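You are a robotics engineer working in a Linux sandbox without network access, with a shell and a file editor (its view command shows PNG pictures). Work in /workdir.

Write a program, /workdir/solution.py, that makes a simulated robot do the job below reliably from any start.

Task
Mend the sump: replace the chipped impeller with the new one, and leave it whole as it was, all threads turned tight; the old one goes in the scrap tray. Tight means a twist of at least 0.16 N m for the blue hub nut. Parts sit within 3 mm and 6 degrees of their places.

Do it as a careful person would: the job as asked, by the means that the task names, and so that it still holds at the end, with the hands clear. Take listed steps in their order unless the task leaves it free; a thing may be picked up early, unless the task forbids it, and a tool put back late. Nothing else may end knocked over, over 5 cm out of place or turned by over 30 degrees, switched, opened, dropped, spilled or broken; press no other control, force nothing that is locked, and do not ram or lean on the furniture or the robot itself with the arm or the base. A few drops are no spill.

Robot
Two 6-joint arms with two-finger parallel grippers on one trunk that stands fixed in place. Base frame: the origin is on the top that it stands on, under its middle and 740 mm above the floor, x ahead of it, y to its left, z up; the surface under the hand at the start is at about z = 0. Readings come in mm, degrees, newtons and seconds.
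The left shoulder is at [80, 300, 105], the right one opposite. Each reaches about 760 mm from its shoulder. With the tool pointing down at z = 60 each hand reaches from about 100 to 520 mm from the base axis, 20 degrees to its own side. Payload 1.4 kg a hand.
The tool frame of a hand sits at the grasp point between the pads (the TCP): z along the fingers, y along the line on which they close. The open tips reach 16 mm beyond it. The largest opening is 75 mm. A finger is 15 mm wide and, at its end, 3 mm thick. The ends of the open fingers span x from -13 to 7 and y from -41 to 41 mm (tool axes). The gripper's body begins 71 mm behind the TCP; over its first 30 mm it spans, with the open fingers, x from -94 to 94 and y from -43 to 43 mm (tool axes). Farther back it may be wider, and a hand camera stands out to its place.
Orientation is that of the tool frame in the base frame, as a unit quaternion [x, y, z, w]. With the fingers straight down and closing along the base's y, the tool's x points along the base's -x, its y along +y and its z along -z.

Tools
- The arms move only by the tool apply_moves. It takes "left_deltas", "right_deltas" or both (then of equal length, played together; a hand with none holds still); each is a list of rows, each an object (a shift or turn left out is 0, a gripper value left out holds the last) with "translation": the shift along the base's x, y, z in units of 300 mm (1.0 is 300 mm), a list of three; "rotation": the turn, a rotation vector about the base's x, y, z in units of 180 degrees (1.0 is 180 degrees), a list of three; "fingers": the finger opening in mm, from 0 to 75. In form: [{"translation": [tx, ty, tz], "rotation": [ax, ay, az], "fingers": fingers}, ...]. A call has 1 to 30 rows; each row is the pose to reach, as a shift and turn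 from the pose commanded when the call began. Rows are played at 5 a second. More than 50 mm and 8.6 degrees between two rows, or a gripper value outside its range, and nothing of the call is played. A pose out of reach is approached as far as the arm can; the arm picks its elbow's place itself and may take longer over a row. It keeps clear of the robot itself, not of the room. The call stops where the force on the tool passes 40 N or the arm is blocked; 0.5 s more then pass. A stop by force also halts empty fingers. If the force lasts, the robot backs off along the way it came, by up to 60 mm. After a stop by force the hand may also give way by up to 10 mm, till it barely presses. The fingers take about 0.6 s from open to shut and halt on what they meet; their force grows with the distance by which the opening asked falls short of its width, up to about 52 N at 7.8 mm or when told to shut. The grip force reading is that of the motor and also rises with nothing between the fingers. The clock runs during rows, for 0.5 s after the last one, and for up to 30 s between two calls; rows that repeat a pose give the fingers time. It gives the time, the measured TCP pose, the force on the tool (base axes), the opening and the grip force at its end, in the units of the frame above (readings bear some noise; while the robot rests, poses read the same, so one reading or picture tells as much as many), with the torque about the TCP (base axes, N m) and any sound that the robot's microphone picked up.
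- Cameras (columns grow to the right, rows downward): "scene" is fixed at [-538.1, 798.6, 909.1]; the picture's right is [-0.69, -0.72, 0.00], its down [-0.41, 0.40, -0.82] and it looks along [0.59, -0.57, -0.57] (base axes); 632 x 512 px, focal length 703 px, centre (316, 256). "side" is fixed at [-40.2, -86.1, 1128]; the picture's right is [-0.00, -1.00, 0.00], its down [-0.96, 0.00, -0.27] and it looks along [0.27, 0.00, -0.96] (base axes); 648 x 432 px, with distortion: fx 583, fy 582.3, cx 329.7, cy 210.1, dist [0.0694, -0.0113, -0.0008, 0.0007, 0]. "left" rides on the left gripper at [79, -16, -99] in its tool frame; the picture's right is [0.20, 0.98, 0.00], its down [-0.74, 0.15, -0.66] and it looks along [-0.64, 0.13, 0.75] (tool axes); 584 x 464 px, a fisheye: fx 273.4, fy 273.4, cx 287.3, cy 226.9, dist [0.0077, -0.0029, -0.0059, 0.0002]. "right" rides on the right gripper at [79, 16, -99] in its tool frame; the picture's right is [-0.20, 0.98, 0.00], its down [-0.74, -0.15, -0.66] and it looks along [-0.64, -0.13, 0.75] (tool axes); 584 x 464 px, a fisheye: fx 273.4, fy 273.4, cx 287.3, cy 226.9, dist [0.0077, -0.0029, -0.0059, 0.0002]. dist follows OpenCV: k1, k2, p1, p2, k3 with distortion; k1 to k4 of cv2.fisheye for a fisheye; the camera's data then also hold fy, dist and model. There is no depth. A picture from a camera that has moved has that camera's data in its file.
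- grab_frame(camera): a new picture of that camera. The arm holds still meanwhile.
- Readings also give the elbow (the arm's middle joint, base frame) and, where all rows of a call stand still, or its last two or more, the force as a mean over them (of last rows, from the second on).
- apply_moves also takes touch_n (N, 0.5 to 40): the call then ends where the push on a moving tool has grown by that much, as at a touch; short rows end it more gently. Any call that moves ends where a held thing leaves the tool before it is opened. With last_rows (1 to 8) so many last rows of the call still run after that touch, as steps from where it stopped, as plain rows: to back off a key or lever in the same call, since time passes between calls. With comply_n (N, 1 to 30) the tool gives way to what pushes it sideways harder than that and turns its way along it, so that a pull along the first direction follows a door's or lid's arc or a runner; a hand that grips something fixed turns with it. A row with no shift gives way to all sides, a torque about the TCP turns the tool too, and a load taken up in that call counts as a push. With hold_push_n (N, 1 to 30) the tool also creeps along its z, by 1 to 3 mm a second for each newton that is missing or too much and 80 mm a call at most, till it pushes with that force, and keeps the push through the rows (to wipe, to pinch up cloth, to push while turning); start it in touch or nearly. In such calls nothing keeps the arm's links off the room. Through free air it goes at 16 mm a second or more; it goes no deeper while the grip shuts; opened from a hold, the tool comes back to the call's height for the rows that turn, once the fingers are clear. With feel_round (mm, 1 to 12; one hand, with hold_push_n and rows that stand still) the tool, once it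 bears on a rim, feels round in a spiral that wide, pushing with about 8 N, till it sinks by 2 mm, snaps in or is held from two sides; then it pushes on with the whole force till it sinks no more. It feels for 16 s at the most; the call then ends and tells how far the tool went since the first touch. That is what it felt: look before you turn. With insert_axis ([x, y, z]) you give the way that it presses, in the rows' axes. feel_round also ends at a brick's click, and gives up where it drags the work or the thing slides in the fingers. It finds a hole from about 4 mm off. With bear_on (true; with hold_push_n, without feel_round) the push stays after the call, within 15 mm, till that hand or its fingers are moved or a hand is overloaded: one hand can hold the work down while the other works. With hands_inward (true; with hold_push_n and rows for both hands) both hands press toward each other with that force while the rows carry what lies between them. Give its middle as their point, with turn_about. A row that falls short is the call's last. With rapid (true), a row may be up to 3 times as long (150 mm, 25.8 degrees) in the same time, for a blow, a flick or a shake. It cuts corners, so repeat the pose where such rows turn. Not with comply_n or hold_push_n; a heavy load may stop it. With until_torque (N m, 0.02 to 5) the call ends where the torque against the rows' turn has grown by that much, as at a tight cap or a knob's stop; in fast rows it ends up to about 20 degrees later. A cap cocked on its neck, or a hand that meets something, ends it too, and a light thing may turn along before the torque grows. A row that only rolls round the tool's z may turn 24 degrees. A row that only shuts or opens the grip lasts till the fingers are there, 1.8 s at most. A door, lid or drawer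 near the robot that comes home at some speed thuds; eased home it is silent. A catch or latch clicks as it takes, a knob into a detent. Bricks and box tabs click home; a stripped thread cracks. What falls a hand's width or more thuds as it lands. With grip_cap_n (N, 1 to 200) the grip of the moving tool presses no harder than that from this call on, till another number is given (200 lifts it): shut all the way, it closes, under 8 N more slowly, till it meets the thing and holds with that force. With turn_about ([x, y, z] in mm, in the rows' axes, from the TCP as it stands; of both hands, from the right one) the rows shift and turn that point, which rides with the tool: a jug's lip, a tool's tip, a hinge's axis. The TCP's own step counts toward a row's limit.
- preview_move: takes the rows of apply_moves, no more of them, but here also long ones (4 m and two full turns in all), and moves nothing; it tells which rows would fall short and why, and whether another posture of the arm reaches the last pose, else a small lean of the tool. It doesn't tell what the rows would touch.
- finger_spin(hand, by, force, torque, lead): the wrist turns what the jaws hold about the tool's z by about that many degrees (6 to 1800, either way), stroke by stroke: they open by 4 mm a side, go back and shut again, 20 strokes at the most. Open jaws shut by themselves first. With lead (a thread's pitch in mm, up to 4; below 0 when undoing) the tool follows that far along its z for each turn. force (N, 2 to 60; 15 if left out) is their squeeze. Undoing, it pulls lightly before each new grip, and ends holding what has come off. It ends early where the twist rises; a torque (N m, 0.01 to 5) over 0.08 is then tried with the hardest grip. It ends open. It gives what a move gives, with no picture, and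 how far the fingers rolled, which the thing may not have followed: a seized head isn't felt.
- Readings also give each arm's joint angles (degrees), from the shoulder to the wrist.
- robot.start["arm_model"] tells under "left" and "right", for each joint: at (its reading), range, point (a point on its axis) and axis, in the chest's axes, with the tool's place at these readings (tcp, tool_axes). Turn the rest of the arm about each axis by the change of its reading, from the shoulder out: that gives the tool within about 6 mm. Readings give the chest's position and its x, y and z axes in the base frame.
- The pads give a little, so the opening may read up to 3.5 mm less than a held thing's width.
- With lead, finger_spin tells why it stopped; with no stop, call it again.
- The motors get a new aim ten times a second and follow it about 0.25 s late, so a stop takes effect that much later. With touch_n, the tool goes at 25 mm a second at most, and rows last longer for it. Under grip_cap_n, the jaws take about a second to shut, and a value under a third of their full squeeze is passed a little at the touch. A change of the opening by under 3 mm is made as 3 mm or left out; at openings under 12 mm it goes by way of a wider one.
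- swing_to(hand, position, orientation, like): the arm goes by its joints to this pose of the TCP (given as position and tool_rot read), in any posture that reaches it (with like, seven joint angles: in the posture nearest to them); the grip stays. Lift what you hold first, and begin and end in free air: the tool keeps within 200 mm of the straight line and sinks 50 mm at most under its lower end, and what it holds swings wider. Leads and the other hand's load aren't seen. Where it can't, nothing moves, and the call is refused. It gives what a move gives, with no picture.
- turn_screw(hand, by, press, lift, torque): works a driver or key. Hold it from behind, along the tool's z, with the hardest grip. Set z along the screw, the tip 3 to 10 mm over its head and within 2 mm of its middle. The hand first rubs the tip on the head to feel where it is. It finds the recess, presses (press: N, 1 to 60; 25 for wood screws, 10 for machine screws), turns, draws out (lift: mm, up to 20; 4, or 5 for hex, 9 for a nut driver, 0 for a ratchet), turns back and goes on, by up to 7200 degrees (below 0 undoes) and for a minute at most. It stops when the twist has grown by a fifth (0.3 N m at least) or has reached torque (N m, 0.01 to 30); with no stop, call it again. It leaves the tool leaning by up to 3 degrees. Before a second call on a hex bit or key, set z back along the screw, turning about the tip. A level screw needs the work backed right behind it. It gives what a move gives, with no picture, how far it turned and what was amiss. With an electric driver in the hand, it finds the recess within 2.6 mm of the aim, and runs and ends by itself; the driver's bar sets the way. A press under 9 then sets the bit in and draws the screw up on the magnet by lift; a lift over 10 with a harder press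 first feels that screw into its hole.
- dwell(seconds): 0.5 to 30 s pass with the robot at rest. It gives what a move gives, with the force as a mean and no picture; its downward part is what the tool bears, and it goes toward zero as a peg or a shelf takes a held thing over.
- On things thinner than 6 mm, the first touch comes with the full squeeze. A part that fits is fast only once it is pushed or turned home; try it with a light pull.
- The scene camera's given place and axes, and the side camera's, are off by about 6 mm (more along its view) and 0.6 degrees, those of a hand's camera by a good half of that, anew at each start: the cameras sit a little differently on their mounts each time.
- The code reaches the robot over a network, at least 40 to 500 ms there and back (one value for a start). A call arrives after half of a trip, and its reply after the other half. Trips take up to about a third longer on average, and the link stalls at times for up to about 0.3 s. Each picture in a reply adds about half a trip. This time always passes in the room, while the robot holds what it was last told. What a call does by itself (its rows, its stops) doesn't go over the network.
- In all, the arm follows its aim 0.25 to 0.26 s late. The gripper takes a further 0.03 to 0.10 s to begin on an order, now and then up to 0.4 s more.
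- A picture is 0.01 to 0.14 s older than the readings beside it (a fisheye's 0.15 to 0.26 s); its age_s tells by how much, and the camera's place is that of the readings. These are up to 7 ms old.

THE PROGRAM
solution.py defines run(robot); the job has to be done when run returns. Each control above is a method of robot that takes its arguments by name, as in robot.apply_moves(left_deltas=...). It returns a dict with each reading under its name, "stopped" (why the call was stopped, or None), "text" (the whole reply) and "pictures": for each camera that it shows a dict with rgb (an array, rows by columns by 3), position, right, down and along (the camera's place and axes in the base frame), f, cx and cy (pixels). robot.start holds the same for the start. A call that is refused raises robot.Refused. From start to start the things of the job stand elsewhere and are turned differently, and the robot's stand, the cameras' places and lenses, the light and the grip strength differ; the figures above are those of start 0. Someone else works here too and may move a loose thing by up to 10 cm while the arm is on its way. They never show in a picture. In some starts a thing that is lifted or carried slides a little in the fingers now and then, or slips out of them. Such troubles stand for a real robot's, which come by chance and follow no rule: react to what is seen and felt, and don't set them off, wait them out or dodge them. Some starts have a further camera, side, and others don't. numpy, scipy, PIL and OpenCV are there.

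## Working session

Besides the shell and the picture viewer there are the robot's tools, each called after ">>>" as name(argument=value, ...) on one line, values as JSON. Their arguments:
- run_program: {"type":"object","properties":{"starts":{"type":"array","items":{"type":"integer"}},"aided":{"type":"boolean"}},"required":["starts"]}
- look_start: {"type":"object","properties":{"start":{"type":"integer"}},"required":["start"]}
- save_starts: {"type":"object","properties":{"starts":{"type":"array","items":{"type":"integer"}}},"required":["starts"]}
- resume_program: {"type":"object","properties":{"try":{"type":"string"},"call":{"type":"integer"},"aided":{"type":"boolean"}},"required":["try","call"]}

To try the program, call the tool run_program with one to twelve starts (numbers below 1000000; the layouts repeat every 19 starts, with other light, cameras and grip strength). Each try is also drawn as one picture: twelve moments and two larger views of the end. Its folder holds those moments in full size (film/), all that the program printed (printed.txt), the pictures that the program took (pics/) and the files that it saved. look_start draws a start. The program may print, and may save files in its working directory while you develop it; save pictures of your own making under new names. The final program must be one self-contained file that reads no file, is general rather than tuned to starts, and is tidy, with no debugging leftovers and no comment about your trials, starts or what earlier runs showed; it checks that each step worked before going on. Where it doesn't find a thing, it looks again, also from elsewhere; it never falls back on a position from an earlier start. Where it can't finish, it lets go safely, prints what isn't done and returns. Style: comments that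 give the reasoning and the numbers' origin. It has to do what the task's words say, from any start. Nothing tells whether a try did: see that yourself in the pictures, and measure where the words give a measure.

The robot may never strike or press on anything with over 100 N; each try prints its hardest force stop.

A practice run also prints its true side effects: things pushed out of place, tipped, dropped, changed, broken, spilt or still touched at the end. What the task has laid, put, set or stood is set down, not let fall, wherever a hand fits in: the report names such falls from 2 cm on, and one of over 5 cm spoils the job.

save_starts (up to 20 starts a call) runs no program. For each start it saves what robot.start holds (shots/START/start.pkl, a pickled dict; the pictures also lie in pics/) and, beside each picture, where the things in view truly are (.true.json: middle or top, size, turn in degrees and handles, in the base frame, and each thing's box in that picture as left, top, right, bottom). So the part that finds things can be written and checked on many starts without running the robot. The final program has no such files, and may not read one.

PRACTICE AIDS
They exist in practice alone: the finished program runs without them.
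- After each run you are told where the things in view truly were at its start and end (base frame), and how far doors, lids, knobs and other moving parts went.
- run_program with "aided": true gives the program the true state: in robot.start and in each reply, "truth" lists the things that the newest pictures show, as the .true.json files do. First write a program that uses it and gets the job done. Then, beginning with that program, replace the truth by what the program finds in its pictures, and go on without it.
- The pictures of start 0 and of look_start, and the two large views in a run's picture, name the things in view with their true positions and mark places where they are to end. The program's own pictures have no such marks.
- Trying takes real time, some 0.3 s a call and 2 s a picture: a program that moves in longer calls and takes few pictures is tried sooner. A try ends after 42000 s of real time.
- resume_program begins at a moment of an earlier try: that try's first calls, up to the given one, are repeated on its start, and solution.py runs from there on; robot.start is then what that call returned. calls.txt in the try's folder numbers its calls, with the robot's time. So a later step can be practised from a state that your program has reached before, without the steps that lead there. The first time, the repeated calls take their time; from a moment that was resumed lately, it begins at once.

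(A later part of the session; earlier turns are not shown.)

```bash
cd /workdir/src; cat p1_geometry.py p2_vision.py
```

```text
"""Mend the sump: swap the chipped impeller for the new one and close the sump again.

The nut, the spray arm and the filter screen come off in turn and are set down on bare table, the
impellers are swapped, and the three parts go back.

The arms' readings are some millimetres and degrees off, while the parts fit within a millimetre.
The sump, though, is bolted down square to the robot and its shape is known, so it serves as the
calibration target: every picture that shows it tells where that hand truly is. Hence all places
are given in the sump's frame: the base's axes, with the origin on the table under the sump's post.
Lengths are in mm, angles in degrees, forces in N, and poses are 4 x 4 matrices.
"""
import functools
from collections import namedtuple

import cv2
import numpy as np
from scipy.ndimage import minimum_filter1d
from scipy.spatial.transform import Rotation


class GiveUp(Exception):
    """The job cannot be finished; the text says why."""


class Mishap(Exception):
    """A step went wrong in a way that another try may mend."""


# ---------------------------------------------------------------------------------------------
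# Geometry
# ---------------------------------------------------------------------------------------------

def spin(x=0.0, y=0.0, z=0.0):
    """The rotation matrix of a rotation vector."""
    return cv2.Rodrigues(np.radians([x, y, z]))[0]


def frame(place=(0, 0, 0), axes=np.eye(3)):
    pose = np.eye(4)
    pose[:3, :3], pose[:3, 3] = axes, place
    return pose


def inverse(pose):
    return frame(-pose[:3, 3] @ pose[:3, :3], pose[:3, :3].T)


def placed(pose, points):
    return points @ pose[:3, :3].T + pose[:3, 3]


def raised(pose, height):
    return frame((0, 0, height)) @ pose


def step(old, new):
    """The shift and the rotation vector, as six numbers, that lead from one pose to another."""
    turn = Rotation.from_matrix(new[:3, :3] @ old[:3, :3].T).as_rotvec()
    return np.r_[new[:3, 3] - old[:3, 3], np.degrees(turn)]


def stepped(pose, by, pivot=None):
    """The pose after such a step; it turns about the pivot, else about its own origin."""
    pivot = pose[:3, 3] if pivot is None else pivot
    turn = spin(*by[3:])
    return frame(pivot + by[:3] - turn @ pivot, turn) @ pose


def wrapped(angle):
    return (angle + 180) % 360 - 180


def yaw_of(pose):
    """The turn about the vertical, read off the y axis, which a hand's tilt leaves level."""
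    return np.degrees(np.arctan2(-pose[0, 1], pose[1, 1]))


def slant_of(pose):
    """How far a part's axis is from upright."""
    return np.degrees(np.arccos(np.clip(pose[2, 2], -1, 1)))


def upright(place, yaw=0.0):
    return frame(place, spin(z=yaw))


def turned(pose, angle):
    """The pose after a turn about its own z axis."""
    return pose @ upright((0, 0, 0), angle)


def pointing(place, yaw, tilt=0.0):
    """A tool pose with the fingers down, tilted about their closing line away from the camera."""
    return frame(place, spin(z=yaw) @ spin(y=180 - tilt))


def heading(angles):
    """Level unit vectors."""
    angles = np.radians(angles)
    return np.stack([np.cos(angles), np.sin(angles), 0 * angles], -1)


def bearing_of(vector):
    return np.degrees(np.arctan2(vector[1], vector[0]))


def lattice(*ranges):
    return np.stack(np.meshgrid(*ranges, indexing='ij'), -1).reshape(-1, len(ranges))


class Chain:
    """The kinematics of one arm in the base frame, from the model that the robot gives."""

    MOVING = [0, 1, 3, 4, 5, 6]  # the third of the seven joints is a dummy

    def __init__(self, start, name):
        model = start['arm_model'][name]
        chest = frame(start['chest position'], np.array(start['chest axes']).T)
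        self.home = np.array(model['at'])[self.MOVING]
        self.limits = np.array(model['range'])[self.MOVING]
        self.points = placed(chest, np.array(model['point'])[self.MOVING])
        self.axes = np.array(model['axis'])[self.MOVING] @ chest[:3, :3].T
        self.axes /= np.linalg.norm(self.axes, axis=1, keepdims=True)
        u, _, v = np.linalg.svd(np.array(model['tool_axes']).T)
        self.tool = chest @ frame(model['tcp'], u @ v)

    def forward(self, joints):
        """The tool's pose, and its step for each degree of each joint."""
        turn, shift, axes, points = np.eye(3), np.zeros(3), [], []
        for axis, point, angle in zip(self.axes, self.points, joints - self.home):
            axes.append(turn @ axis)
            points.append(turn @ point + shift)
            turn = turn @ spin(*(axis * angle))
            shift = points[-1] - turn @ point
        pose = frame(shift, turn) @ self.tool
        sweep = np.radians(np.cross(axes, pose[:3, 3] - np.array(points)))
        return pose, np.hstack([sweep, axes]).T

    def backward(self, pose):
        """The joint angles for a pose with the elbow up, or None if there are none."""
        bearing = bearing_of(pose[:3, 3] - self.points[0])
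        joints = self.home.copy()
        joints[0] = bearing * self.axes[0, 2]
        joints[5] = wrapped(yaw_of(pose) - bearing) * np.sign(self.axes[5, 2])
        scale = np.repeat([1, 4], 3)  # a degree counts as much as 4 mm
        for _ in range(25):
            here, slope = self.forward(joints)
            error, slope = step(here, pose) * scale, slope * scale[:, None]
            if np.abs(error).max() < 0.02:
                return joints
            change = np.linalg.solve(slope.T @ slope + 0.01 * np.eye(6), slope.T @ error)
            joints = joints + change * min(1, 25 / np.abs(change).max())
        return None


# ---------------------------------------------------------------------------------------------
# Seeing: known shapes are laid over the edges in a hand camera's picture
# ---------------------------------------------------------------------------------------------
# A shape is a function that takes the eye's place in the thing's own frame and gives its layers,
# from the top down. A layer is (edges, solids). Each row of edges holds a point, its tangent, its
# outward direction and the mix of red, green and blue that rises outward across it. Solids are
# convex clouds of points, which hide the layers under them.

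DARK = np.array([1, 1, 1]) / 3  # the tones of things, by what sets them off from their ground
BRIGHT = -DARK
BLUE = np.array([1, 0, -1])
BROWN = -BLUE
WHITE = np.array([0, 0, -1])  # white and light grey differ most from wood in their blue
SLATE = np.array([1, 0, 0])  # dark grey differs most from wood in its red
RED = np.array([0, 1, 0])  # and red in its green
NO_EDGES = np.zeros((0, 12))


def line(start, end, outward, tone, count):
    start, end = np.array(start, float), np.array(end, float)
    points = start + (end - start) * (np.arange(count)[:, None] + 0.5) / count
    rest = np.r_[(end - start) / np.linalg.norm(end - start), outward, tone]
    return np.hstack([points, np.tile(rest, (count, 1))])


def arc(radius, z, tone, count, centre=(0, 0), first=0, last=360):
    angles = first + (last - first) * (np.arange(count) + 0.5) / count
    return np.hstack([heading(angles) * radius + [*centre, z], heading(angles + 90),
                      heading(angles), np.tile(tone, (count, 1))])


def drum(radius, low, high, tone, count, eye, centre=(0, 0)):
    """The outline of an upright cylinder: the far half of its top, the near half of its foot."""
    near = bearing_of(eye[:2] - centre)
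    half = np.degrees(np.arccos(radius / max(np.hypot(*(eye[:2] - centre)), radius)))
    edges = [arc(radius, high, tone, count // 2, centre, near + half, near + 360 - half),
             arc(radius, low, tone, count // 2, centre, near - half, near + half)]
    for side in heading(np.array([near - half, near + half])):
        edges.append(line(side * radius + [*centre, low], side * radius + [*centre, high],
                          side, tone, 1 + int(count * (high - low) / (9 * radius))))
    return np.vstack(edges)


def tube(radius, z, thickness, side, count, eye):
    """The outer (side 1) or inner (side -1) outline of a dark, level O-ring."""
    edges = arc(radius, z, DARK, count)
    outward = np.cross(edges[:, 3:6], eye - edges[:, :3])
    edges[:, 6:9] = side * outward / np.linalg.norm(outward, axis=1, keepdims=True)
    edges[:, :3] += thickness / 2 * edges[:, 6:9]
    return edges


def rings(*sizes, centre=(0, 0)):
    """A round solid from (radius, height) pairs."""
    return np.vstack([heading(np.arange(0, 360, 15)) * r + [*centre, z] for r, z in sizes])


def sample(image, pixels):
    pixels = np.float32(pixels)
    return cv2.remap(image, pixels[..., 0], pixels[..., 1], cv2.INTER_LINEAR,
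                     borderMode=cv2.BORDER_REPLICATE)


class View:
    """A picture from a hand's fisheye camera. Points are given in the camera's own frame."""

    def __init__(self, picture):
        self.image = cv2.GaussianBlur(np.float32(picture['rgb']), (0, 0), 0.7)
        self.focal = np.array([picture['f'], picture.get('fy', picture['f'])])
        self.middle = np.array([picture['cx'], picture['cy']])
        self.bend = np.r_[picture['dist'][3::-1], 1]
        # The lens's image circle ends a little beyond the picture's sides; outside it is black.
        rows, columns = np.indices(self.image.shape[:2])
        outside = np.hypot(columns - self.middle[0], rows - self.middle[1]) > 0.49 * columns.shape[1]
        self.blind = np.uint8(outside)
        self.blind[:4] = self.blind[-4:] = 1

    def compare_with(self, wood):
        """Gives each pixel's warmth, tint and light, as logarithms, against the table's wood.

        The cameras' colour casts differ, so colours mean something only beside the wood's. Its
        own warmth drifts by 0.1 with the light's sheen, so that is taken from the wood nearby.
        """
        red, green, blue = np.moveaxis(np.log((self.image + 4) / np.float32(wood)), -1, 0)
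        warmth, tint, light = (cv2.GaussianBlur(shade, (0, 0), 1) for shade in (
            red - blue, green - (red + blue) / 2, (red + green + blue) / 3))
        plain = (self.mask == 0) & (np.abs(tint) < 0.08) & (light > -0.7)
        drift = 0
        for _ in range(3):
            wooden = np.float32(plain & (warmth - drift > -0.07) & (warmth - drift < 0.2))
            total, share = (cv2.blur(cv2.blur(layer, (99, 99)), (99, 99))
                            for layer in (wooden * warmth, wooden))
            drift = total / (share + 0.01)
        self.shades = np.dstack([warmth - drift, tint, light])

    def pixels(self, points):
        off_axis = np.hypot(points[..., 0], points[..., 1]) + 1e-9
        angle = np.arctan2(off_axis, points[..., 2])
        reach = angle * np.polyval(self.bend, np.minimum(angle ** 2, 2)) / off_axis
        return points[..., :2] * reach[..., None] * self.focal + self.middle

    def covered(self, mask, solids, pose):
        """The mask with these solids drawn in, and a seam of 3 pixels for blur and error."""
        mask = mask.copy()
        for solid in solids:
            hull = cv2.convexHull(np.int32(np.round(self.pixels(placed(pose, solid)))))
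            cv2.fillConvexPoly(mask, hull, 1)
            cv2.polylines(mask, [hull], True, 1, 6)
        return mask

    def outline(self, shape, pose, mask):
        """The edges of a shape that are in sight: their points, pixels, normals and tones."""
        shown = []
        for edges, solids in shape(inverse(pose)[:3, 3]):
            if len(edges):
                pixels = self.pixels(placed(pose, edges[:, :3]))
                shown.append(edges[sample(mask, pixels[None])[0] == 0])
            mask = self.covered(mask, solids, pose)
        edges = np.vstack(shown)
        points = placed(pose, edges[:, :3])
        pixels = self.pixels(points)
        along, outward = (self.pixels(points + 0.2 * edges[:, k:k + 3] @ pose[:3, :3].T) - pixels
                          for k in (3, 6))
        normals = along[:, ::-1] * [1, -1]
        normals *= (np.sign((normals * outward).sum(1)) / (np.hypot(*along.T) + 1e-9))[:, None]
        return points, pixels, normals, edges[:, 9:]

    def edge_offsets(self, pixels, normals, tones, window):
        """How far along its normal each edge truly lies, and its contrast over one pixel."""
        offsets = np.arange(-window - 1, window + 1.1, 0.5)
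        track = pixels[:, None] + offsets[:, None] * normals[:, None]
        aside = normals[:, None, ::-1] * [1, -1]
        colours = sum(sample(self.image, track + k * aside) for k in (-1, 0, 1)) / 3
        profile = (colours * tones[:, None]).sum(2)
        rise = profile[:, 2:] - profile[:, :-2]
        before, peak, after = rise[:, :-2], rise[:, 1:-1], rise[:, 2:]
        contrast = peak / (colours[:, 2:-2].mean(2) + 8) * ((peak > before) & (peak >= after))
        # Among clear edges the nearest one wins, not the strongest.
        merit = np.minimum(contrast, 0.2) * np.exp(-0.5 * (offsets[2:-2] / window) ** 2)
        best = np.arange(len(merit)), merit.argmax(1)
        curve = np.minimum((before - 2 * peak + after)[best], -1e-6)
        return offsets[2:-2][best[1]] + 0.25 * (before - after)[best] / curve, contrast[best]


class Match:
    """Finds a thing's pose in a view. The eye (camera pose) and the thing share any one frame."""

    def __init__(self, view, eye, shape, pose, mask):
        self.view, self.eye, self.shape, self.pose, self.mask = view, eye, shape, pose, mask
        self.share, self.count, self.weight = 0.0, 0, np.zeros((6, 6))

    @property
    def good(self):
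        return self.share > 0.65 and self.count >= 20

    def outline(self):
        points, *rest = self.view.outline(self.shape, inverse(self.eye) @ self.pose, self.mask)
        return placed(self.eye, points), *rest

    def seek(self, steps, pivot, span):
        """Takes that one of the steps after which the edges, span pixels wide, show best."""
        points, _, normals, tones = self.outline()
        if len(points) < 8:
            return self
        thinned = slice(None, None, 1 + len(points) // 150)
        points, normals, tones = points[thinned], normals[thinned], tones[thinned]
        steps = np.pad(steps, ((0, 0), (0, 6 - steps.shape[1])))[:, None]
        tried = points + steps[..., :3] + np.cross(np.radians(steps[..., 3:]), points - pivot)
        pixels = self.view.pixels(placed(inverse(self.eye), tried))
        inner, outer = (sample(self.view.image, pixels + k * span * normals) for k in (-1, 1))
        contrast = ((outer - inner) * tones).sum(2) / ((outer + inner).mean(2) / 2 + 8)
        merit = (np.clip(contrast, -0.3, 0.5) * (sample(self.mask, pixels) == 0)).sum(1)
        self.pose = stepped(self.pose, steps[merit.argmax(), 0], pivot)
        return self

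    def fit(self, spread, pivot, windows=(5, 3, 2, 2)):
        """Pulls the outline onto the edges, within ever narrower windows of pixels.

        spread tells how far each of a step's six numbers may be off beforehand. Afterwards count
        edge points, that share of those in sight, lie within a pixel of an edge, and weight is
        the inverse covariance that the picture alone gives for a step about the pivot.
        """
        first, total, prior = self.pose, np.zeros(6), np.diag(1.0 / np.square(spread))
        for window in windows:
            points, pixels, normals, tones = self.outline()
            if len(points) < 8:
                self.share, self.count = 0.0, 0
                break
            offsets, contrast = self.view.edge_offsets(pixels, normals, tones, window)
            clear = contrast > 0.035
            nudged = self.view.pixels(placed(inverse(self.eye), points + 0.1 * np.eye(3)[:, None]))
            slope = ((nudged - pixels) * normals).sum(2).T / 0.1
            slope = np.hstack([slope, np.radians(np.cross(points - pivot - total[:3], slope))])
            change = np.zeros(6)
            for tolerance in np.array([0.6, 0.35, 0.25, 0.25]) * window:
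                # An edge is good to a quarter of a pixel, but neighbours err alike: all the
                # points together count as no more than 40.
                trust = clear / (1 + ((offsets - slope @ change) / tolerance) ** 2) ** 2
                trust *= min(1, 40 / max(clear.sum(), 1)) / 0.25 ** 2
                self.weight = slope.T @ (slope * trust[:, None])
                change = np.linalg.solve(self.weight + prior,
                                         slope.T @ (trust * offsets) - prior @ total)
            total += change
            self.pose = stepped(first, total, pivot)
            agrees = clear & (np.abs(offsets - slope @ change) < 1)
            self.share, self.count = agrees.mean(), agrees.sum()
        return self
```

```bash
cd /workdir/src; cat p3_shapes.py p4_bench.py
```

```text
# ---------------------------------------------------------------------------------------------
# The things of the job and the hand, as measured in close pictures
# ---------------------------------------------------------------------------------------------

def nut_shape(eye):
    return [(drum(17.1, 0, 16.1, BLUE, 48, eye), [rings((17, 0), (17, 17), (14, 20))])]


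BLADE = [(24, 15.3), (61, 18.5), (142, 10.1)]  # along the spray arm, and its half width there
BLADE_Z = 1.7, 12.7
NOZZLES = np.array([[40.5, 5], [66.5, -6], [92.6, 5]])


def spray_arm_shape(eye):
    edges, solids = [], []
    for end in (-1, 1):
        for (x0, y0), (x1, y1) in zip(BLADE, BLADE[1:]):
            for side in (-1, 1):
                z = BLADE_Z[0] if side * eye[1] > y0 else BLADE_Z[1]
                edges.append(line((end * x0, side * y0, z), (end * x1, side * y1, z),
                                  (0, side, 0), SLATE, (x1 - x0) // 6))
            solids.append(np.array([[end * x, side * y, z] for x, y in ((x0 - 6, y0), (x1 + 8, y1))
                                    for side in (-1, 1) for z in BLADE_Z], float))
        edges.append(line((end * 150, -5, BLADE_Z[1]), (end * 150, 5, BLADE_Z[1]),
                          (end, 0, 0), SLATE, 4))
        # The nozzles' bores show against any ground, but only from near and from above.
        edges += [arc(1.15, 16.3, DARK, 8, nozzle) for nozzle in end * NOZZLES
                  if eye[2] < 200 and np.hypot(*(eye[:2] - nozzle)) < 0.6 * eye[2]]
    far = bearing_of(eye) + 180  # the far wall of the hub's hole lies in shade
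    hole = arc(11.7, 18.8, DARK, 10, first=far - 70, last=far + 70)
    return [(hole, [rings((21, 0), (21, 20))]), (np.vstack(edges), solids)]


def screen_shape(eye):
    return [(arc(11.6, 21.5, DARK, 16), [rings((19, 3), (19, 22))]),
            (arc(82, 2.8, WHITE, 90), [rings((82, 0), (82, 2.8))])]


def impeller_shape(tone):
    def shape(eye):
        return [(arc(7.9, 20, tone, 16), [rings((8, 2), (8, 21))]),
                (drum(24.3, 0, 0.8, tone, 48, eye), [rings((24, 0), (24, 10))])]
    return shape


def tray_shape(eye):
    edges = []
    for out, reach, half in ((1, 0, 0), 60, 38), ((0, 1, 0), 50, 48):
        for out in np.array(out), -np.array(out):
            # Of a wall that is seen from outside the foot shows, of the others the top.
            middle = (reach - 1.5) * out if eye @ out > reach else reach * out + (0, 0, 23.5)
            along = half * np.cross(out, (0, 0, 1))
            edges.append(line(middle - along, middle + along, out, RED, 16))
    return [(np.vstack(edges), [lattice([-60, 60], [-50, 50], [0, 25])])]


class Part:
    """A loose part. Its frame lies in the middle of its underside."""

    def __init__(self, name, shape, colour, seat, hub, grip_height, radius, core=(0, 0)):
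        self.name, self.shape, self.colour, self.seat = name, shape, colour, seat
        self.hub = hub  # its width between the pads
        self.grip_height = grip_height  # of the pads' middle over its underside
        # Its footprint is all within the radius of a core with these half sides.
        self.radius, self.core = radius, np.array(core)
        self.round, self.reach = not any(core), radius + max(core)
        self.solids = [solid for _, solids in shape(np.array([0, 1, 300])) for solid in solids]
        self.spine = lattice(np.linspace(-core[0], core[0], 1 + core[0] // 6), [0], [0])
        rim = rings((radius, 0), (radius * 2 / 3, 0), (radius / 3, 0))
        self.underside = np.vstack([point + rim[::1 if self.round else 6] for point in self.spine])
        self.pose = seat  # where it was last seen
        self.state = 'seated'  # or 'held', 'loose', 'scrapped', 'lost'

    @property
    def aboard(self):
        """Whether it lies on or in the sump, in its seat or not."""
        return self.state in ('seated', 'loose') and on_sump(self.pose)

    def distance(self, points, pose):
        """How far points are from its footprint when it has this pose."""
        beyond = np.maximum(np.abs(placed(inverse(pose), points)[..., :2]) - self.core, 0)
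        return np.linalg.norm(beyond, axis=-1) - self.radius

    def grip(self, tilt):
        """Its pose in the frame of a tool that holds it by the hub, with this tilt."""
        return frame(PADS) @ inverse(pointing((0, 0, self.grip_height), 0, tilt))

    def layers_at(self, pose, eye):
        """Its layers in the frame in which it has this pose."""
        layers = []
        for edges, solids in self.shape(placed(inverse(pose), eye)):
            edges = edges.copy()
            edges[:, :9] = (edges[:, :9].reshape(-1, 3) @ pose[:3, :3].T).reshape(-1, 9)
            edges[:, :3] += pose[:3, 3]
            layers.append((edges, [placed(pose, solid) for solid in solids]))
        return layers


RIM_RADIUS, RIM_TOP = 88.6, 77  # the tub's black rim
POST_RADIUS, POST_TOP = 11, 115  # the post that carries the screen and the spray arm
STUD_RADIUS, STUD_TOP = 6, 127  # the nut's stud on top of it
SHAFT = (0, -46)  # the impeller's shaft


def on_sump(pose):
    return pose[2, 3] > 30 and np.hypot(*pose[:2, 3]) < RIM_RADIUS


def post_solids(foot):
    return [rings((POST_RADIUS, min(foot, POST_TOP)), (POST_RADIUS, POST_TOP)),
            rings((STUD_RADIUS, POST_TOP), (STUD_RADIUS, STUD_TOP))]


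def sump_layers(eye, closed):
    """The bolted-down sump: its post, the rim with the screen in it or not, the blue plate."""
    rim = [tube(85.8, 74, 5.7, 1, 90, eye),
           arc(82, 74.8, BRIGHT, 90) if closed else tube(85.8, 74, 5.7, -1, 90, eye)]
    plate = []
    for out, along in zip(heading(np.arange(0, 360, 90)), heading(np.arange(90, 450, 90))):
        middle = 100 * out + (0, 0, 0.7 if eye @ out > 100 else 3.5)
        plate.append(line(middle - 96 * along, middle + 96 * along, out, BLUE, 30))
        plate.append(drum(4.3, 3.5, 7.2, BRIGHT, 8, eye, 87.4 * (out + along)[:2]))
    return [(NO_EDGES, post_solids(72 if closed else 45)),
            (np.vstack(rim), [rings((90, 76), (89, 58), (75, 20))]), (np.vstack(plate), [])]


PADS = np.array([0, 0, 9.0])  # the middle of the stretch of the pads that meets a hub


def finger_edges(opening):
    """Straight stretches of the fingers' outline: back, outer side (two) and tip."""
    stretches = [((-45.3, 2.0, -30), (-9.8, -0.2, 9), (0, -1, 0), 14),
                 ((6.4, 7.6, -12), (6.4, 3.5, 11), (0, 1, 0), 8),
                 ((6.3, 24.2, -52), (6.7, 13.1, -26), (0, 1, 0), 8),
                 ((6.3, 0.7, 14.6), (7.0, 2.3, 13.9), (1, 0, 1), 2)]
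    pad = np.array([0, opening / 2, 0])
    return np.vstack([line((start + pad) * side, (end + pad) * side, outward * side, DARK, count)
                      for side in np.array([[1, 1, 1], [1, -1, 1]])
                      for start, end, outward, count in stretches])


def hand_solids(opening):
    """The fingers, each in three pieces, and the part of the gripper's body that is in sight."""
    slices = [(14.5, -8, 3), (-12, -29, 8), (-26, -42, 13), (-52, -62, 25), (-71, -62, 25)]
    solids = [np.array([[x, side * (opening / 2 + y), z] for z, back, thick in pair
                        for x, y in ((back, 0), (back, 3), (6.5, thick), (6.5, 0))])
              for side in (-1, 1) for pair in zip(slices, slices[1:])]
    return solids + [lattice([-94, -40, 12], np.linspace(-50, 50, 5), [-62, -140])]


def hand_points(opening):
    """Points all over the fingers, the face of the gripper's body and the camera."""
    share = np.linspace(0, 1, 5)[:, None, None]
    fingers = [(share * piece[:4] + (1 - share) * piece[4:]).reshape(-1, 3)
               for piece in hand_solids(opening)[:-1]]
    middles = [(points + np.roll(points, 1, 0)) / 2 for points in fingers]
    return np.vstack(fingers + middles + [lattice(np.linspace(-94, 100, 12), [-43, 0, 43], [-71])])


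def camera_mount(name):
    """Where a hand's camera is meant to sit, in the tool's frame (from the robot's data)."""
    side = 1 if name == 'left' else -1
    u, _, v = np.linalg.svd([[0.203 * side, -0.7385, -0.643],
                             [0.979, 0.1535 * side, 0.133 * side],
                             [0, -0.6567, 0.754]])
    return frame((79.1, -16.2 * side, -99), u @ v)


# ---------------------------------------------------------------------------------------------
# The bench: where things are, and where there is room
# ---------------------------------------------------------------------------------------------

CELL = 3
MAP_X, MAP_Y = np.arange(-420, 421, CELL), np.arange(-480, 481, CELL)
MAP = lattice(MAP_X, MAP_Y, [0.0]).reshape(len(MAP_X), len(MAP_Y), 3)
CLUTTER_TOP = 45  # the other jobs' things that lie about are lower than this


def cells(points):
    """The map's rows and columns under these points."""
    return tuple(np.clip(np.int32(np.round((points[..., k] - axis[0]) / CELL)), 0, len(axis) - 1)
                 for k, axis in enumerate((MAP_X, MAP_Y)))


def spread_out(view, mask, height):
    """The pixels that show the map's cells at some height, and which cells are in good sight."""
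    points = MAP + (0, 0, height)
    pixels = view.pixels(placed(inverse(view.eye), points))
    rays = view.eye[:3, 3] - points
    steep = rays[..., 2] > 0.4 * np.linalg.norm(rays, axis=-1)
    return pixels, steep & (sample(mask, pixels) == 0)


def wood_in(views):
    """The table's colour: the median of all that lies about the sump, which is mostly bare."""
    about = (np.abs(MAP - (-60, 0, 0)) < (170, 280, 1)).all(-1) & (np.abs(MAP).max(-1) > 120)
    spreads = [(view.image, *spread_out(view, view.mask, 0)) for view in views]
    return np.median(np.vstack([sample(image, pixels)[seen & about]
                                for image, pixels, seen in spreads]), 0) + 4


def colour_map(view, mask, height):
    """For each colour the map's cells that show it; under 'any' all that are in sight."""
    pixels, seen = spread_out(view, mask, height)
    warmth, tint, light = np.moveaxis(sample(view.shades, pixels), -1, 0)
    # White has a warmth of -0.22, the greys -0.4, the nut's blue -2 and brown +0.7.
    grey = seen & (warmth < -0.11) & (warmth > -1.1) & (np.abs(tint) < 0.15)
    return {'any': seen,
            'wood': seen & (warmth > -0.11) & (warmth < 0.2) & (np.abs(tint) < 0.1) & (light > -0.8),
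            'white': grey & (light > -0.9),
            'slate': grey & (light < -0.3),
            'blue': seen & (warmth < -1.3),
            'brown': seen & (warmth > 0.35) & (tint > -0.2),
            'red': seen & (warmth > 0.3) & (tint < -0.35)}


def likely_poses(part, maps, allowed):
    """The three poses in which the part's footprint has most of its colour, and wood around."""
    coloured, wooden, seen = (np.float32(np.sum([colours[key] for colours in maps], 0))
                              for key in (part.colour, 'wood', 'any'))
    layers = coloured / np.maximum(seen, 1), np.minimum(wooden, 1), np.minimum(seen, 1)
    reach = int((part.reach + 24) / CELL)
    span = np.arange(-reach, reach + 1) * CELL
    patch = lattice(span, span, [0]).reshape(len(span), len(span), 3)
    yaws = [0] if part.round else np.arange(0, 180, 5)

    def share(layer, zone):
        return cv2.filter2D(layer, -1, np.float32(zone / zone.sum()), borderType=0)

    merits = []
    for yaw in yaws:
        distance = part.distance(patch, upright((0, 0, 0), yaw))
        inside, border = distance < -2, (distance > 6) & (distance < 20)
        # What is out of sight counts half.
        merits.append(share(layers[0] + (1 - layers[2]) / 2, inside)
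                      * share(layers[1] + (1 - layers[2]) / 2, border) * allowed)
    merit, turned = np.max(merits, 0), np.argmax(merits, 0)
    for _ in range(3):
        peak = np.unravel_index(merit.argmax(), merit.shape)
        if merit[peak] > 0.3:
            yield upright(MAP[peak], yaws[turned[peak]])
        merit[np.linalg.norm(MAP - MAP[peak], axis=-1) < 30] = 0


class Bench:
    """The robot's newest readings, and all that is known of the things before it."""

    def __init__(self, robot):
        self.robot, self.reply = robot, robot.start
        # At these grip heights the fingertips, 5.5 mm further down, stay 4 mm or more over the
        # spray arm under the nut, the screen's disc and an impeller's vanes.
        self.nut = Part('hub nut', nut_shape, 'blue', upright((0, 0, 115)), 33, 12, 17)
        self.arm = Part('spray arm', spray_arm_shape, 'slate', upright((0, 0, 94), -90),
                        41.3, 11, 18, core=(132, 0))
        self.screen = Part('filter screen', screen_shape, 'white', upright((0, 0, 72)), 37, 14, 82)
        on_shaft = upright((*SHAFT, 47))
        self.old = Part('chipped impeller', impeller_shape(BROWN), 'brown', on_shaft, 14.8, 17, 24)
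        self.new = Part('new impeller', impeller_shape(WHITE), 'white', on_shaft, 14.8, 17, 24)
        self.tray = Part('scrap tray', tray_shape, 'red', np.eye(4), 0, 0, 8, core=(52, 42))
        self.new.state = self.tray.state = 'lost'
        self.stack = [self.nut, self.arm, self.screen]
        self.parts = self.stack + [self.old, self.new, self.tray]
        self.bare = np.ones(MAP.shape[:2], bool)  # the cells with nothing unknown on them
        self.clutter = np.full(MAP.shape[:2], 1e3)  # the distance to the nearest other cell
        self.far_edge = np.full(len(MAP_Y), 1e3)

    def call(self, control, **arguments):
        self.reply = getattr(self.robot, control)(**arguments)
        return self.reply

    def heard(self, sound):
        return any(row.startswith('heard') and sound in row
                   for row in self.reply['text'].splitlines())

    def shape(self, eye):
        """The sump as it stands now. Parts that have play only hide things."""
        layers = [(NO_EDGES, solids) for part in self.stack[:2] if part.state == 'seated'
                  for _, solids in part.layers_at(part.pose, eye)]
        return layers + sump_layers(eye, closed=self.screen.state == 'seated')

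    def hidden(self, view, but=None):
        """The view's mask with the sump and the known parts drawn in, but for one of them."""
        solids = [solid for _, solids in sump_layers(view.eye[:3, 3], True) for solid in solids]
        solids += [placed(part.pose, solid) for part in self.parts for solid in part.solids
                   if part is not but and part.state in ('seated', 'loose')]
        return view.covered(view.mask, solids, inverse(view.eye))

    def inspect(self, part, view):
        """Fits a part that lies on or in the sump, near its last pose; None if it is not there."""
        if part is self.nut:
            above = []
        else:
            above = post_solids(part.pose[2, 3] + 20)
            above += [placed(other.pose, solid) for other in self.stack for solid in other.solids
                      if other.aboard and other.pose[2, 3] > part.pose[2, 3]]
        mask, pivot = view.covered(view.mask, above, inverse(view.eye)), part.pose[:3, 3]
        slant = 2 if part.reach > 50 else 0.3  # only a wide part shows its slant
        matches = []
        for turn in [0] if part.round else range(-90, 90, 6):  # the spray arm spins freely
            match = Match(view, view.eye, part.shape, turned(part.pose, turn), mask)
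            match.seek(lattice([0], [0], np.arange(-4, 13), [0], [0],
                               [0] if part.round else np.arange(-3, 3.1, 0.5)), pivot, 2)
            matches.append(match.fit([1, 1, 3, slant, slant, 0.01 if part.round else 3], pivot))
        best = max(matches, key=lambda match: match.count)
        return best.pose if best.share > 0.5 and best.count >= 15 else None

    def find(self, part, views, within=1e3):
        """Looks for a part on the table, that far around its last place; True if it is found."""
        masks = [self.hidden(view, part) for view in views]
        maps = [colour_map(view, mask, 8) for view, mask in zip(views, masks)]
        allowed = np.linalg.norm((MAP - part.pose[:3, 3])[..., :2], axis=-1) < within
        ways = np.arange(-15, 16, 3)
        turns = (0, 90) if part is self.tray else (0,)  # the tray is almost square
        spread = [5, 5, 2.5, 0.4, 0.4, 0.01 if part.round else 5]
        matches = []
        for guess in likely_poses(part, maps, allowed & (MAP[..., 0] < self.far_edge)):
            for view, mask, colours in zip(views, masks, maps):
                for turn in turns if colours['any'][cells(guess[:3, 3])] or len(views) == 1 else []:
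                    match = Match(view, view.eye, part.shape, turned(guess, turn), mask)
                    match.seek(lattice(ways, ways), guess[:3, 3], 3)
                    matches.append(match.fit(spread, match.pose[:3, 3], (7, 5, 3, 2, 2)))
            if any(match.good for match in matches):
                best = max(matches, key=lambda match: match.count * match.share)
                # Looks tell a round part's turn not at all and the others' only by half turns.
                turn = wrapped(2 * (yaw_of(best.pose) - yaw_of(part.pose))) / 2
                yaw = yaw_of(part.pose) + (0 if part.round else turn)
                part.pose, part.state = upright(best.pose[:3, 3], yaw), 'loose'
                self.mark(part.distance(MAP, part.pose) < 12, True)  # it is no longer unknown
                return True
        return False

    def chart(self, views):
        """Maps the bare table: whatever looked like wood from somewhere."""
        bare = np.uint8(np.any([colour_map(view, view.mask, 0)['wood'] for view in views], 0))
        bare = cv2.morphologyEx(cv2.medianBlur(bare, 3), cv2.MORPH_OPEN, np.ones((5, 5)))
        _, patches, sizes, _ = cv2.connectedComponentsWithStats(bare)
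        bare = (bare > 0) & (sizes[patches, cv2.CC_STAT_AREA] > 2000)  # not flecks in a print
        # Behind the last bare cell of each row stands a leaflet or the wall.
        self.far_edge = minimum_filter1d(np.maximum((bare * MAP[..., 0]).max(0), 110), 21)
        self.bare = bare
        self.mark(np.abs(MAP).max(-1) < 112, True)  # the sump is reckoned with by its shape

    def mark(self, zone, bare):
        self.bare[zone] = bare
        self.clutter = CELL * cv2.distanceTransform(np.uint8(self.bare), cv2.DIST_L2, 5)

    def is_free(self, part, pose, view):
        """Whether a new view shows the part's place bare. What lies there is put on the map."""
        colours = colour_map(view, self.hidden(view), 0)
        taken = cv2.erode(np.uint8(colours['any'] & ~colours['wood']), np.ones((3, 3))) > 0
        distance = part.distance(MAP, pose)
        if (taken & (distance < 0)).sum() < 4:
            return True
        self.mark(taken & (distance < 50), False)
        return False

    def room(self, points, without=()):
        """How far each point is from the things on the bench (but for the table itself)."""
        x, y, z = np.moveaxis(points, -1, 0)
        out = np.hypot(x, y)
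        rows, columns = cells(points)
        # Each thing is given by the distance from its footprint and by its height.
        things = [(self.clutter[rows, columns], CLUTTER_TOP),
                  (np.maximum(np.abs(x), np.abs(y)) - 100, 7),  # the plate with its bolts
                  (out - RIM_RADIUS, 46), (np.abs(out - 85) - 4, RIM_TOP),  # the tub
                  (np.hypot(x, y + SHAFT[1]) - 21, 68),  # the debris cup
                  (out - POST_RADIUS, POST_TOP), (out - STUD_RADIUS, STUD_TOP)]
        things += [(part.distance(points, part.pose), part.pose[2, 3] + 22) for part in self.parts
                   if part.state in ('seated', 'loose') and part not in without]
        # The leaflet leans back by 20 degrees.
        leaflet = (self.far_edge[columns] - x) * 0.94 + z * 0.34
        return np.min([np.maximum(aside, z - top) for aside, top in things] + [leaflet], 0)
```

```bash
cd /workdir/src; cat p5_hand.py p6_plan.py
```

```text
# ---------------------------------------------------------------------------------------------
# A hand: its calibration and its moves
# ---------------------------------------------------------------------------------------------

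GRIP = 45  # firm enough that a part does not pivot between the pads when it meets the post
GAP = 14  # by so much the fingers open wider than a hub
COLUMN_RADIUS = 65  # of the robot's mast and of the arms' feet
JOINT_STIFFNESS = np.radians([80, 80, 80, 10, 10, 10])  # N m for each degree


class Hand:
    def __init__(self, bench, name):
        self.bench, self.name = bench, name
        self.side = 1 if name == 'left' else -1
        self.chain = Chain(bench.robot.start, name)
        self.offsets = np.zeros(6)  # the true joint angles less the readings
        self.origin = np.array([280.0, 0, 0])  # the sump in the base frame: ahead, till it is seen
        self.sightings = []
        self.aim = self.joints  # the joint angles last commanded
        self.lag = np.zeros(6)  # by how much the soft joints trail the command in free air
        self.held, self.in_hand = None, None  # a part, and its pose in the tool's frame
        self.wood = None
        self.mount = camera_mount(name)
        self.find_mount(View(bench.robot.start['pictures'][name]))

    # Readings

    def reading(self, key):
        return np.array(self.bench.reply[f'{self.name}_{key}'], float)

    @property
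    def joints(self):
        return self.reading('joint angles')[Chain.MOVING]

    @property
    def opening(self):
        return float(self.reading('grip_width'))

    @property
    def pose(self):
        return frame(-self.origin) @ self.chain.forward(self.joints + self.offsets)[0]

    @property
    def foot(self):
        return self.chain.points[0] * (1, 1, 0) - self.origin

    def polar(self, place):
        """The bearing and the distance of a place from the arm's foot."""
        return bearing_of(place - self.foot), np.hypot(*(place - self.foot)[:2])

    # Seeing

    def find_mount(self, view):
        """The camera sits some millimetres off its place; the fingers in its picture tell how."""
        edges, eye = finger_edges(self.opening), self.mount[:3, 3]
        match = Match(view, self.mount, lambda _: [(edges, [])], np.eye(4), view.blind)
        match.seek(lattice(*[np.arange(-8, 8.1)] * 3), eye, 2.5)
        if match.fit([3, 3, 3, 0.25, 0.25, 0.25], eye, (4, 3, 2, 2)).share > 0.6:
            self.mount = inverse(match.pose) @ self.mount

    def look(self):
        """Takes a picture, and from it the pose of the held part and the hand's own."""
        self.bench.call('dwell', seconds=0.5)  # a picture is up to a quarter of a second old
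        view = View(self.bench.robot.grab_frame(camera=self.name)['pictures'][self.name])
        view.mask = view.covered(view.blind, hand_solids(self.opening), inverse(self.mount))
        self.check_hold()
        if self.held:
            view.held_seen = self.see_held(view)
            view.mask = view.covered(view.mask, self.held.solids,
                                     inverse(self.mount) @ self.in_hand)
        view.sighted = self.see_sump(view)
        view.eye = self.pose @ self.mount
        if self.wood is not None:
            view.compare_with(self.wood)
        return view

    def see_held(self, view):
        """The pads centre a part and square it; it may still sit or slide anywhere along them."""
        part = self.held
        wide = part.reach > 50  # only a wide part shows its slant
        spread = [3, 0.5, 3, 0.3, 3 if wide else 0.7, 0.01 if part.round else 3]
        matches = []
        for pitch in (0, -4, 4, -8, 8, -12, 12, -16, 16) if wide else (0,):
            match = Match(view, self.mount, part.shape,
                          stepped(self.in_hand, np.r_[0, 0, 0, 0, pitch, 0], PADS), view.mask)
            match.seek(lattice(np.arange(-9, 9.1), [0], np.arange(-7, 9.1), [0], [-1.3, 0, 1.3],
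                               [0] if part.round else [-2, -1, 0, 1, 2]), PADS, 2)
            matches.append(match.fit(spread, PADS))
        best = max(matches, key=lambda match: match.count * match.share)
        if best.share > 0.5:
            self.in_hand = best.pose
        return best.share > 0.5

    def see_sump(self, view):
        self.calibrate()
        tool = self.pose
        match = Match(view, tool @ self.mount, self.bench.shape, np.eye(4), view.mask)
        if len(self.sightings) < 3:
            # Uncalibrated, the hand may be 6 degrees off, and the sump's place is open at first.
            rim = np.array([0, 0, RIM_TOP])
            for reach, pace in ([] if self.sightings else [(204, 6)]) + [(45, 3), (12, 2)]:
                ways = np.arange(-reach, reach + 1, pace)
                match.seek(lattice(ways, ways, [-10, 0, 10] if pace < 6 else [0]), rim, 1 + pace / 2)
                if pace < 6:
                    match.seek(lattice([0], [0], [0], *[np.arange(-6, 6.1, 1.5)] * 3),
                               placed(match.pose, rim), 3)
            match.fit([15] * 3 + [3] * 3, tool[:3, 3], (10, 7, 5, 3, 2, 2))
        else:
            match.fit([3] * 3 + [0.5] * 3, tool[:3, 3], (7, 5, 3, 2, 2))
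        if match.share < 0.55 or match.count < (25 if len(self.sightings) >= 3 else 80):
            return False
        doubt = np.linalg.inv(match.weight + np.diag([1e-3] * 3 + [1e-2] * 3))
        self.sightings.append((self.joints, inverse(match.pose) @ tool, doubt))
        self.calibrate()
        return True

    def calibrate(self):
        """Fits the joints' offsets and the sump's place to the sightings.

        Fixed offsets leave errors that grow with the change of posture, so a sighting counts
        for less the more its posture differs from the present one.
        """
        prior = np.diag(1 / np.square([1.5] * 6 + [300, 300, 3]))
        for _ in range(4 if self.sightings else 0):
            normal, pull = prior.copy(), -prior @ np.r_[self.offsets, 0, 0, self.origin[2]]
            for joints, seen, doubt in self.sightings:
                pose, slope = self.chain.forward(joints + self.offsets)
                error = step(frame(-self.origin) @ pose, seen)
                slope = np.hstack([slope, -np.eye(6, 3)])
                apart = np.linalg.norm((joints - self.joints) * [1, 1, 1, 1, 1, 0.5])
                noise = np.repeat([0.15 + 0.03 * apart, 0.04 + 0.005 * apart], 3)
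                weight = np.linalg.inv(doubt + np.diag(noise ** 2))
                normal += slope.T @ weight @ slope
                pull += slope.T @ weight @ error
            change = np.linalg.solve(normal, pull)
            self.offsets, self.origin = self.offsets + change[:6], self.origin + change[6:]

    # Reach

    def joints_for(self, pose, margin=3):
        """The readings at which the hand has a pose; None if a joint would be near its end."""
        joints = self.chain.backward(frame(self.origin) @ pose)
        if joints is None:
            return None
        joints = joints - self.offsets
        low, high = self.chain.limits.T
        return joints if np.all((joints > low + margin) & (joints < high - margin)) else None

    def leaning(self, pose):
        """The pose, leaning outward as little as it must: the wrist cannot point down up high."""
        across = heading(self.polar(pose[:3, 3])[0] - 90)
        for lean in range(0, 40, 2):
            leaned = stepped(pose, np.r_[0, 0, 0, across * lean])
            if self.joints_for(leaned, 2) is not None:
                return leaned
        return None

    def meets_robot(self, points):
        """Whether points touch the mast or an arm's foot. The robot guards only its hands."""
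        foot = self.chain.points[0, :2]
        columns = np.array([foot, (0, 0), foot * (1, -1)]) - self.origin[:2]
        return np.linalg.norm(points[:, None, :2] - columns, axis=-1).min() < COLUMN_RADIUS

    def allows(self, pose):
        """Whether the robot finds a pose clear of its own body, when coming from above."""
        poses = [self.leaning(raised(pose, height)) for height in (60, -8)]
        if any(pose is None for pose in poses):
            return False
        rows = self.rows([self.aim_at(pose) for pose in poses])
        reply = self.bench.robot.preview_move(**{f'{self.name}_deltas': rows})
        return 'fall short' not in reply['text']

    # Moving

    def rows(self, aims):
        start = self.chain.forward(self.aim)[0]
        steps = [step(start, self.chain.forward(aim)[0]) for aim in aims]
        return [{'translation': list(by[:3] / 300), 'rotation': list(by[3:] / 180)} for by in steps]

    def play(self, aims, pace=35, fingers=None, **options):
        """Commands the joints through these angles, by at most pace mm and 7.5 degrees a row."""
        fine = [self.aim]
        low, high = self.chain.limits.T
        for aim in np.clip(aims, low + 0.3, high - 0.3):
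            by = step(*(self.chain.forward(joints)[0] for joints in (fine[-1], aim)))
            count = 1 + int(max(np.linalg.norm(by[:3]) / pace, np.linalg.norm(by[3:]) / 7.5))
            fine += list(np.linspace(fine[-1], aim, count + 1)[1:])
        for first in range(1, len(fine), 30):
            chunk = fine[first:first + 30]
            rows = self.rows(chunk)
            if fingers is not None:
                rows = [dict(row, fingers=fingers) for row in rows]
            reply = self.bench.call('apply_moves', **{f'{self.name}_deltas': rows}, **options)
            cut_short = reply['stopped'] or 'out of reach' in reply['text']
            self.aim = self.joints if cut_short else chunk[-1]
            self.check_hold()
            if cut_short:
                if 'until_torque' in options and 'torque' in (reply['stopped'] or ''):
                    return False
                raise Mishap(f'the {self.name} hand was stopped')
        return True

    def aim_at(self, pose):
        joints = None if pose is None else self.joints_for(pose, 0.5)
        if joints is None:
            raise Mishap(f'a place is beyond the {self.name} hand')
        return joints

    def follow(self, poses, **options):
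        return self.play([self.aim_at(pose) + self.lag for pose in poses], **options)

    def slide(self, goal, pace=15, **options):
        """Moves in a straight line."""
        start = self.pose
        by = step(start, goal)
        shares = np.linspace(0, 1, 2 + int(np.linalg.norm(by[:3]) / pace))[1:]
        self.follow([self.leaning(stepped(start, by * share)) for share in shares], **options)

    def settle(self, goal, tolerance):
        """Nudges the hand in free air till it is level with the goal within the tolerance."""
        goal = self.leaning(goal)
        wanted = self.aim_at(goal)
        for _ in range(8):
            error = step(self.pose, goal)
            if np.hypot(*error[:2]) < tolerance and abs(error[2]) < 1.5:
                break
            self.play([self.aim + 0.7 * (wanted - self.joints)])
        self.lag = self.aim - self.joints

    def route(self, start, goal, part=None, in_hand=None):
        """Poses that lead round the arm's foot from start to goal, over whatever is in the way."""
        (bearing, out), (end_bearing, end_out) = self.polar(start[:3, 3]), self.polar(goal[:3, 3])
        swing = end_bearing - bearing
        roll, end_roll = wrapped(yaw_of(start) - bearing), wrapped(yaw_of(goal) - end_bearing)
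        turn = swing + end_roll - roll
        # What is left of the turn is the change of tilt, taken in the tool's own axes.
        tilting = Rotation.from_matrix((spin(z=turn) @ start[:3, :3]).T @ goal[:3, :3]).as_rotvec()
        length = np.hypot(np.radians(swing) * max(out, end_out), end_out - out)
        points = hand_points(self.opening)
        carried = placed(in_hand, part.underside) if part else points[:1]
        points = np.vstack([points, carried])

        def at(share, height):
            place = self.foot + heading(bearing + swing * share) * (out + (end_out - out) * share)
            axes = spin(z=turn * share) @ start[:3, :3] @ spin(*np.degrees(tilting) * share)
            return self.leaning(frame((*place[:2], height), axes))

        def clear(pose):
            where = placed(pose, points)
            return where[:, 2].min() > CLUTTER_TOP and self.bench.room(where, [part]).min() > 8

        shares = np.linspace(0, 1, 2 + int(max(length / 22, abs(turn) / 7)))
        heights = []
        for share in shares:
            height = start[2, 3] + (goal[2, 3] - start[2, 3]) * share
            while (pose := at(share, height)) is not None and not clear(pose):
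                height += 6
            if pose is None or self.meets_robot(placed(pose, carried)):
                return None
            heights.append(height)
        # The arm cuts corners, so it climbs two steps early and sinks two steps late.
        return [at(share, max(heights[max(k - 2, 0):k + 3])) for k, share in enumerate(shares)]

    def travel(self, goal, fingers=None):
        poses = self.route(self.pose, goal, self.held, self.in_hand)
        if poses is None:
            raise Mishap(f'the {self.name} hand finds no clear way')
        self.follow(poses + [self.leaning(goal)], fingers=fingers)
        self.lag += 0.6 * (self.aim - self.joints - self.lag)

    def press(self, start, force):
        """Pushes up or down on what is held fast, from the command start at which it rested.

        The joints are springs. Each is wound up by its share of the force, so that the wrist
        puts no bending on the part, as a command that is merely shifted would.
        """
        lever = np.degrees(self.chain.forward(self.joints)[1][2]) / 1000
        self.play([start + force * lever / JOINT_STIFFNESS], pace=6)

    def relax(self):
        """Takes the command back to where the hand is, so that it stays put when it lets go."""
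        self.play([self.joints + self.lag])

    def lower(self, goal):
        """Sinks to about the goal till something stops it, and tells how far above it that was.

        Friction drowns a light touch in the force reading; the hand's falling behind shows it.
        """
        for depth in (5, 9, 13):
            self.slide(raised(goal, -depth), pace=8)
            height = step(goal, self.pose)[2]
            if height + depth > 3.5:
                break
        return height

    def comes_up(self):
        """Pulls upward with some 4 N, and tells whether the held part follows."""
        self.relax()
        start, rest = self.pose, self.aim
        self.follow([self.leaning(raised(start, 11))])
        if step(start, self.pose)[2] > 5:
            return True
        self.play([rest])
        return False

    # Gripping

    def set_fingers(self, opening, force=GRIP):
        self.play([self.aim] * 2, fingers=opening, grip_cap_n=force)

    def take(self, part, force=GRIP):
        self.set_fingers(0, force)
        if abs(self.opening - part.hub) > 2.5:
            self.set_fingers(part.hub + GAP)
            raise Mishap(f'the fingers missed the {part.name}')
        in_hand = inverse(self.pose) @ part.pose
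        in_hand[1, 3] -= placed(in_hand, np.array([0, 0, part.grip_height]))[1]  # the pads centre it
        self.held, self.in_hand, part.state = part, in_hand, 'held'

    def let_go(self, state):
        part, pose = self.held, self.held_pose
        part.pose, part.state, self.held = upright(pose[:3, 3], yaw_of(pose)), state, None
        self.set_fingers(part.hub + GAP)

    def check_hold(self):
        """Fingers that have lost their part run shut."""
        part = self.held
        if part and (self.opening < 0.7 * part.hub or 'left the tool' in self.bench.reply['text']):
            part.pose, part.state, self.held = self.held_pose, 'lost', None
            raise Mishap(f'the {part.name} slipped out of the {self.name} hand')

    def carrying(self, pose):
        """The tool's pose at which the held part has this pose."""
        return pose @ inverse(self.in_hand)

    @property
    def held_pose(self):
        return self.pose @ self.in_hand


# ---------------------------------------------------------------------------------------------
# Planning: which hand takes a part how, and where the parts wait
# ---------------------------------------------------------------------------------------------

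STROKE = 120  # the nut's turn between two grips: half of what the wrist can roll
Carry = namedtuple('Carry', 'cost hand grip goal')  # grip: the part's pose in the tool's frame


class Planner:
    def __init__(self, bench, hands):
        self.bench, self.hands = bench, hands
        self.berths = {}  # where the parts of the stack are to wait

    def lift_from(self, part, pose):
        """How far a part has to rise straight before it may move sideways."""
        if not on_sump(pose):
            return max(30 - pose[2, 3], 0)
        return max((STUD_TOP if part in self.bench.stack else RIM_TOP) + 6 - pose[2, 3], 0)

    def turns(self, hand, part, pose, grip):
        """The turns about a part's axis at which the hand can hold it so, each with its cost."""
        bench = self.bench
        # Whatever sits over a part is off while that part is handled.
        gone = bench.parts[:min(bench.parts.index(part), 3)]
        gone = [other for other in gone if other.state == 'seated'] + [part]
        gone += [bench.tray] if part is bench.old else []
        screwed = part is bench.nut and on_sump(pose) and pose[2, 3] > POST_TOP - 3
        points, lift = hand_points(part.hub + GAP), self.lift_from(part, pose)
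        found = {}
        for turn in range(0, 360, 15 if part.round else 180):
            tool = turned(pose, turn) @ inverse(grip)
            roll = wrapped(yaw_of(tool) - hand.polar(tool[:3, 3])[0] - screwed * STROKE / 2)
            room = bench.room(placed(tool, points), gone).min() if abs(roll) < 110 else 0
            stroke = [turned(pose, turn - back) @ inverse(grip)
                      for back in (np.linspace(0, STROKE, 5) if screwed else [0])]
            if room > 2 and all(hand.joints_for(raised(tool, height)) is not None
                                for height in (lift, 0) for tool in stroke):
                found[turn] = abs(roll) / 30 + max(10 - room, 0)
        return found

    def offers(self, hand, goals):
        """The goals within a hand's range, dearer the farther they are from its best reach."""
        return [(cost + abs(out - 300) / 40, goal) for cost, goal in goals
                if 120 < (out := hand.polar(goal[:3, 3])[1]) < 540]

    def carry(self, part, goals):
        """The best way to take a part to one of the goals, given as (cost, pose); or None."""
        offers = [(cost + 0.6 * tilt, goal, tilt, hand) for hand in self.hands
                  for cost, goal in self.offers(hand, goals) for tilt in range(0, 28, 3)]
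        takes = functools.cache(lambda hand, tilt: self.turns(hand, part, part.pose, part.grip(tilt)))
        best = None
        for cost, goal, tilt, hand in sorted(offers, key=lambda offer: offer[0]):
            if best and cost > best.cost - 3:
                break
            puts = takes(hand, tilt) and self.turns(hand, part, goal, part.grip(tilt))
            # The screen and the spray arm are to end turned as they were.
            strict = goal is part.seat and part.reach > 50
            pairs = [(cost + takes(hand, tilt)[first] + puts[last]
                      + strict * abs(wrapped(last - first)) / 3, first, last)
                     for first in takes(hand, tilt) for last in puts]
            for total, first, last in sorted(pairs):
                if best and total > best.cost:
                    break
                way = Carry(total, hand, turned(part.grip(tilt), -first), turned(goal, last - first))
                if hand.allows(part.pose @ inverse(way.grip)) and self.leads(part, part.pose, way):
                    best = way
        return best

    def leads(self, part, start, way):
        """Whether the hand gets from a part's pose start to the way's goal."""
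        tops = [raised(pose, self.lift_from(part, pose)) @ inverse(way.grip)
                for pose in (start, way.goal)]
        return (way.hand.allows(way.goal @ inverse(way.grip))
                and way.hand.route(*tops, part, way.grip) is not None)

    def drop_off(self, hand):
        """A place on the table for the part in a hand, just as it sits there."""
        part = hand.held
        for _, place in sorted(self.offers(hand, self.places_for(part)), key=lambda offer: offer[0]):
            turns = self.turns(hand, part, place, hand.in_hand)
            for turn in sorted(turns, key=turns.get)[:2]:
                way = Carry(0, hand, hand.in_hand, turned(place, turn))
                if self.leads(part, hand.held_pose, way):
                    return way.goal
        raise GiveUp(f'there is no room on the table for the {part.name}')

    def places_for(self, part):
        """Poses on the bare table with their costs: roomy ones near the sump are best."""
        bench = self.bench
        table = MAP[::5, ::5].reshape(-1, 3)
        room = np.min([bench.room(MAP, [other for other in bench.parts if other.aboard])]
                      + [other.distance(MAP, pose) for other, pose in self.berths.items()
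                         if other is not part and other.aboard], 0)
        places = []
        for yaw in [0] if part.round else range(0, 180, 15):
            spines = table[:, None] + part.spine @ spin(z=yaw).T
            spare = room[cells(spines)].min(1) - part.radius
            costs = np.maximum(30 - spare, 0) / 2 + np.linalg.norm(table, axis=1) / 60
            places += [(cost, upright(place, yaw))
                       for cost, place in zip(costs[spare > 6], table[spare > 6])]
        return places

    def find_berths(self):
        """Gives each part that is still on the post a place to wait, the big ones first."""
        bench = self.bench
        for order in (bench.arm, bench.screen, bench.nut), (bench.screen, bench.arm, bench.nut):
            self.berths = {}
            for part in order:
                if part.state == 'seated':
                    way = self.carry(part, self.places_for(part))
                    if way is None:
                        break
                    self.berths[part] = way.goal
            else:
                return
        raise GiveUp('there is no room on the table for the parts')
```

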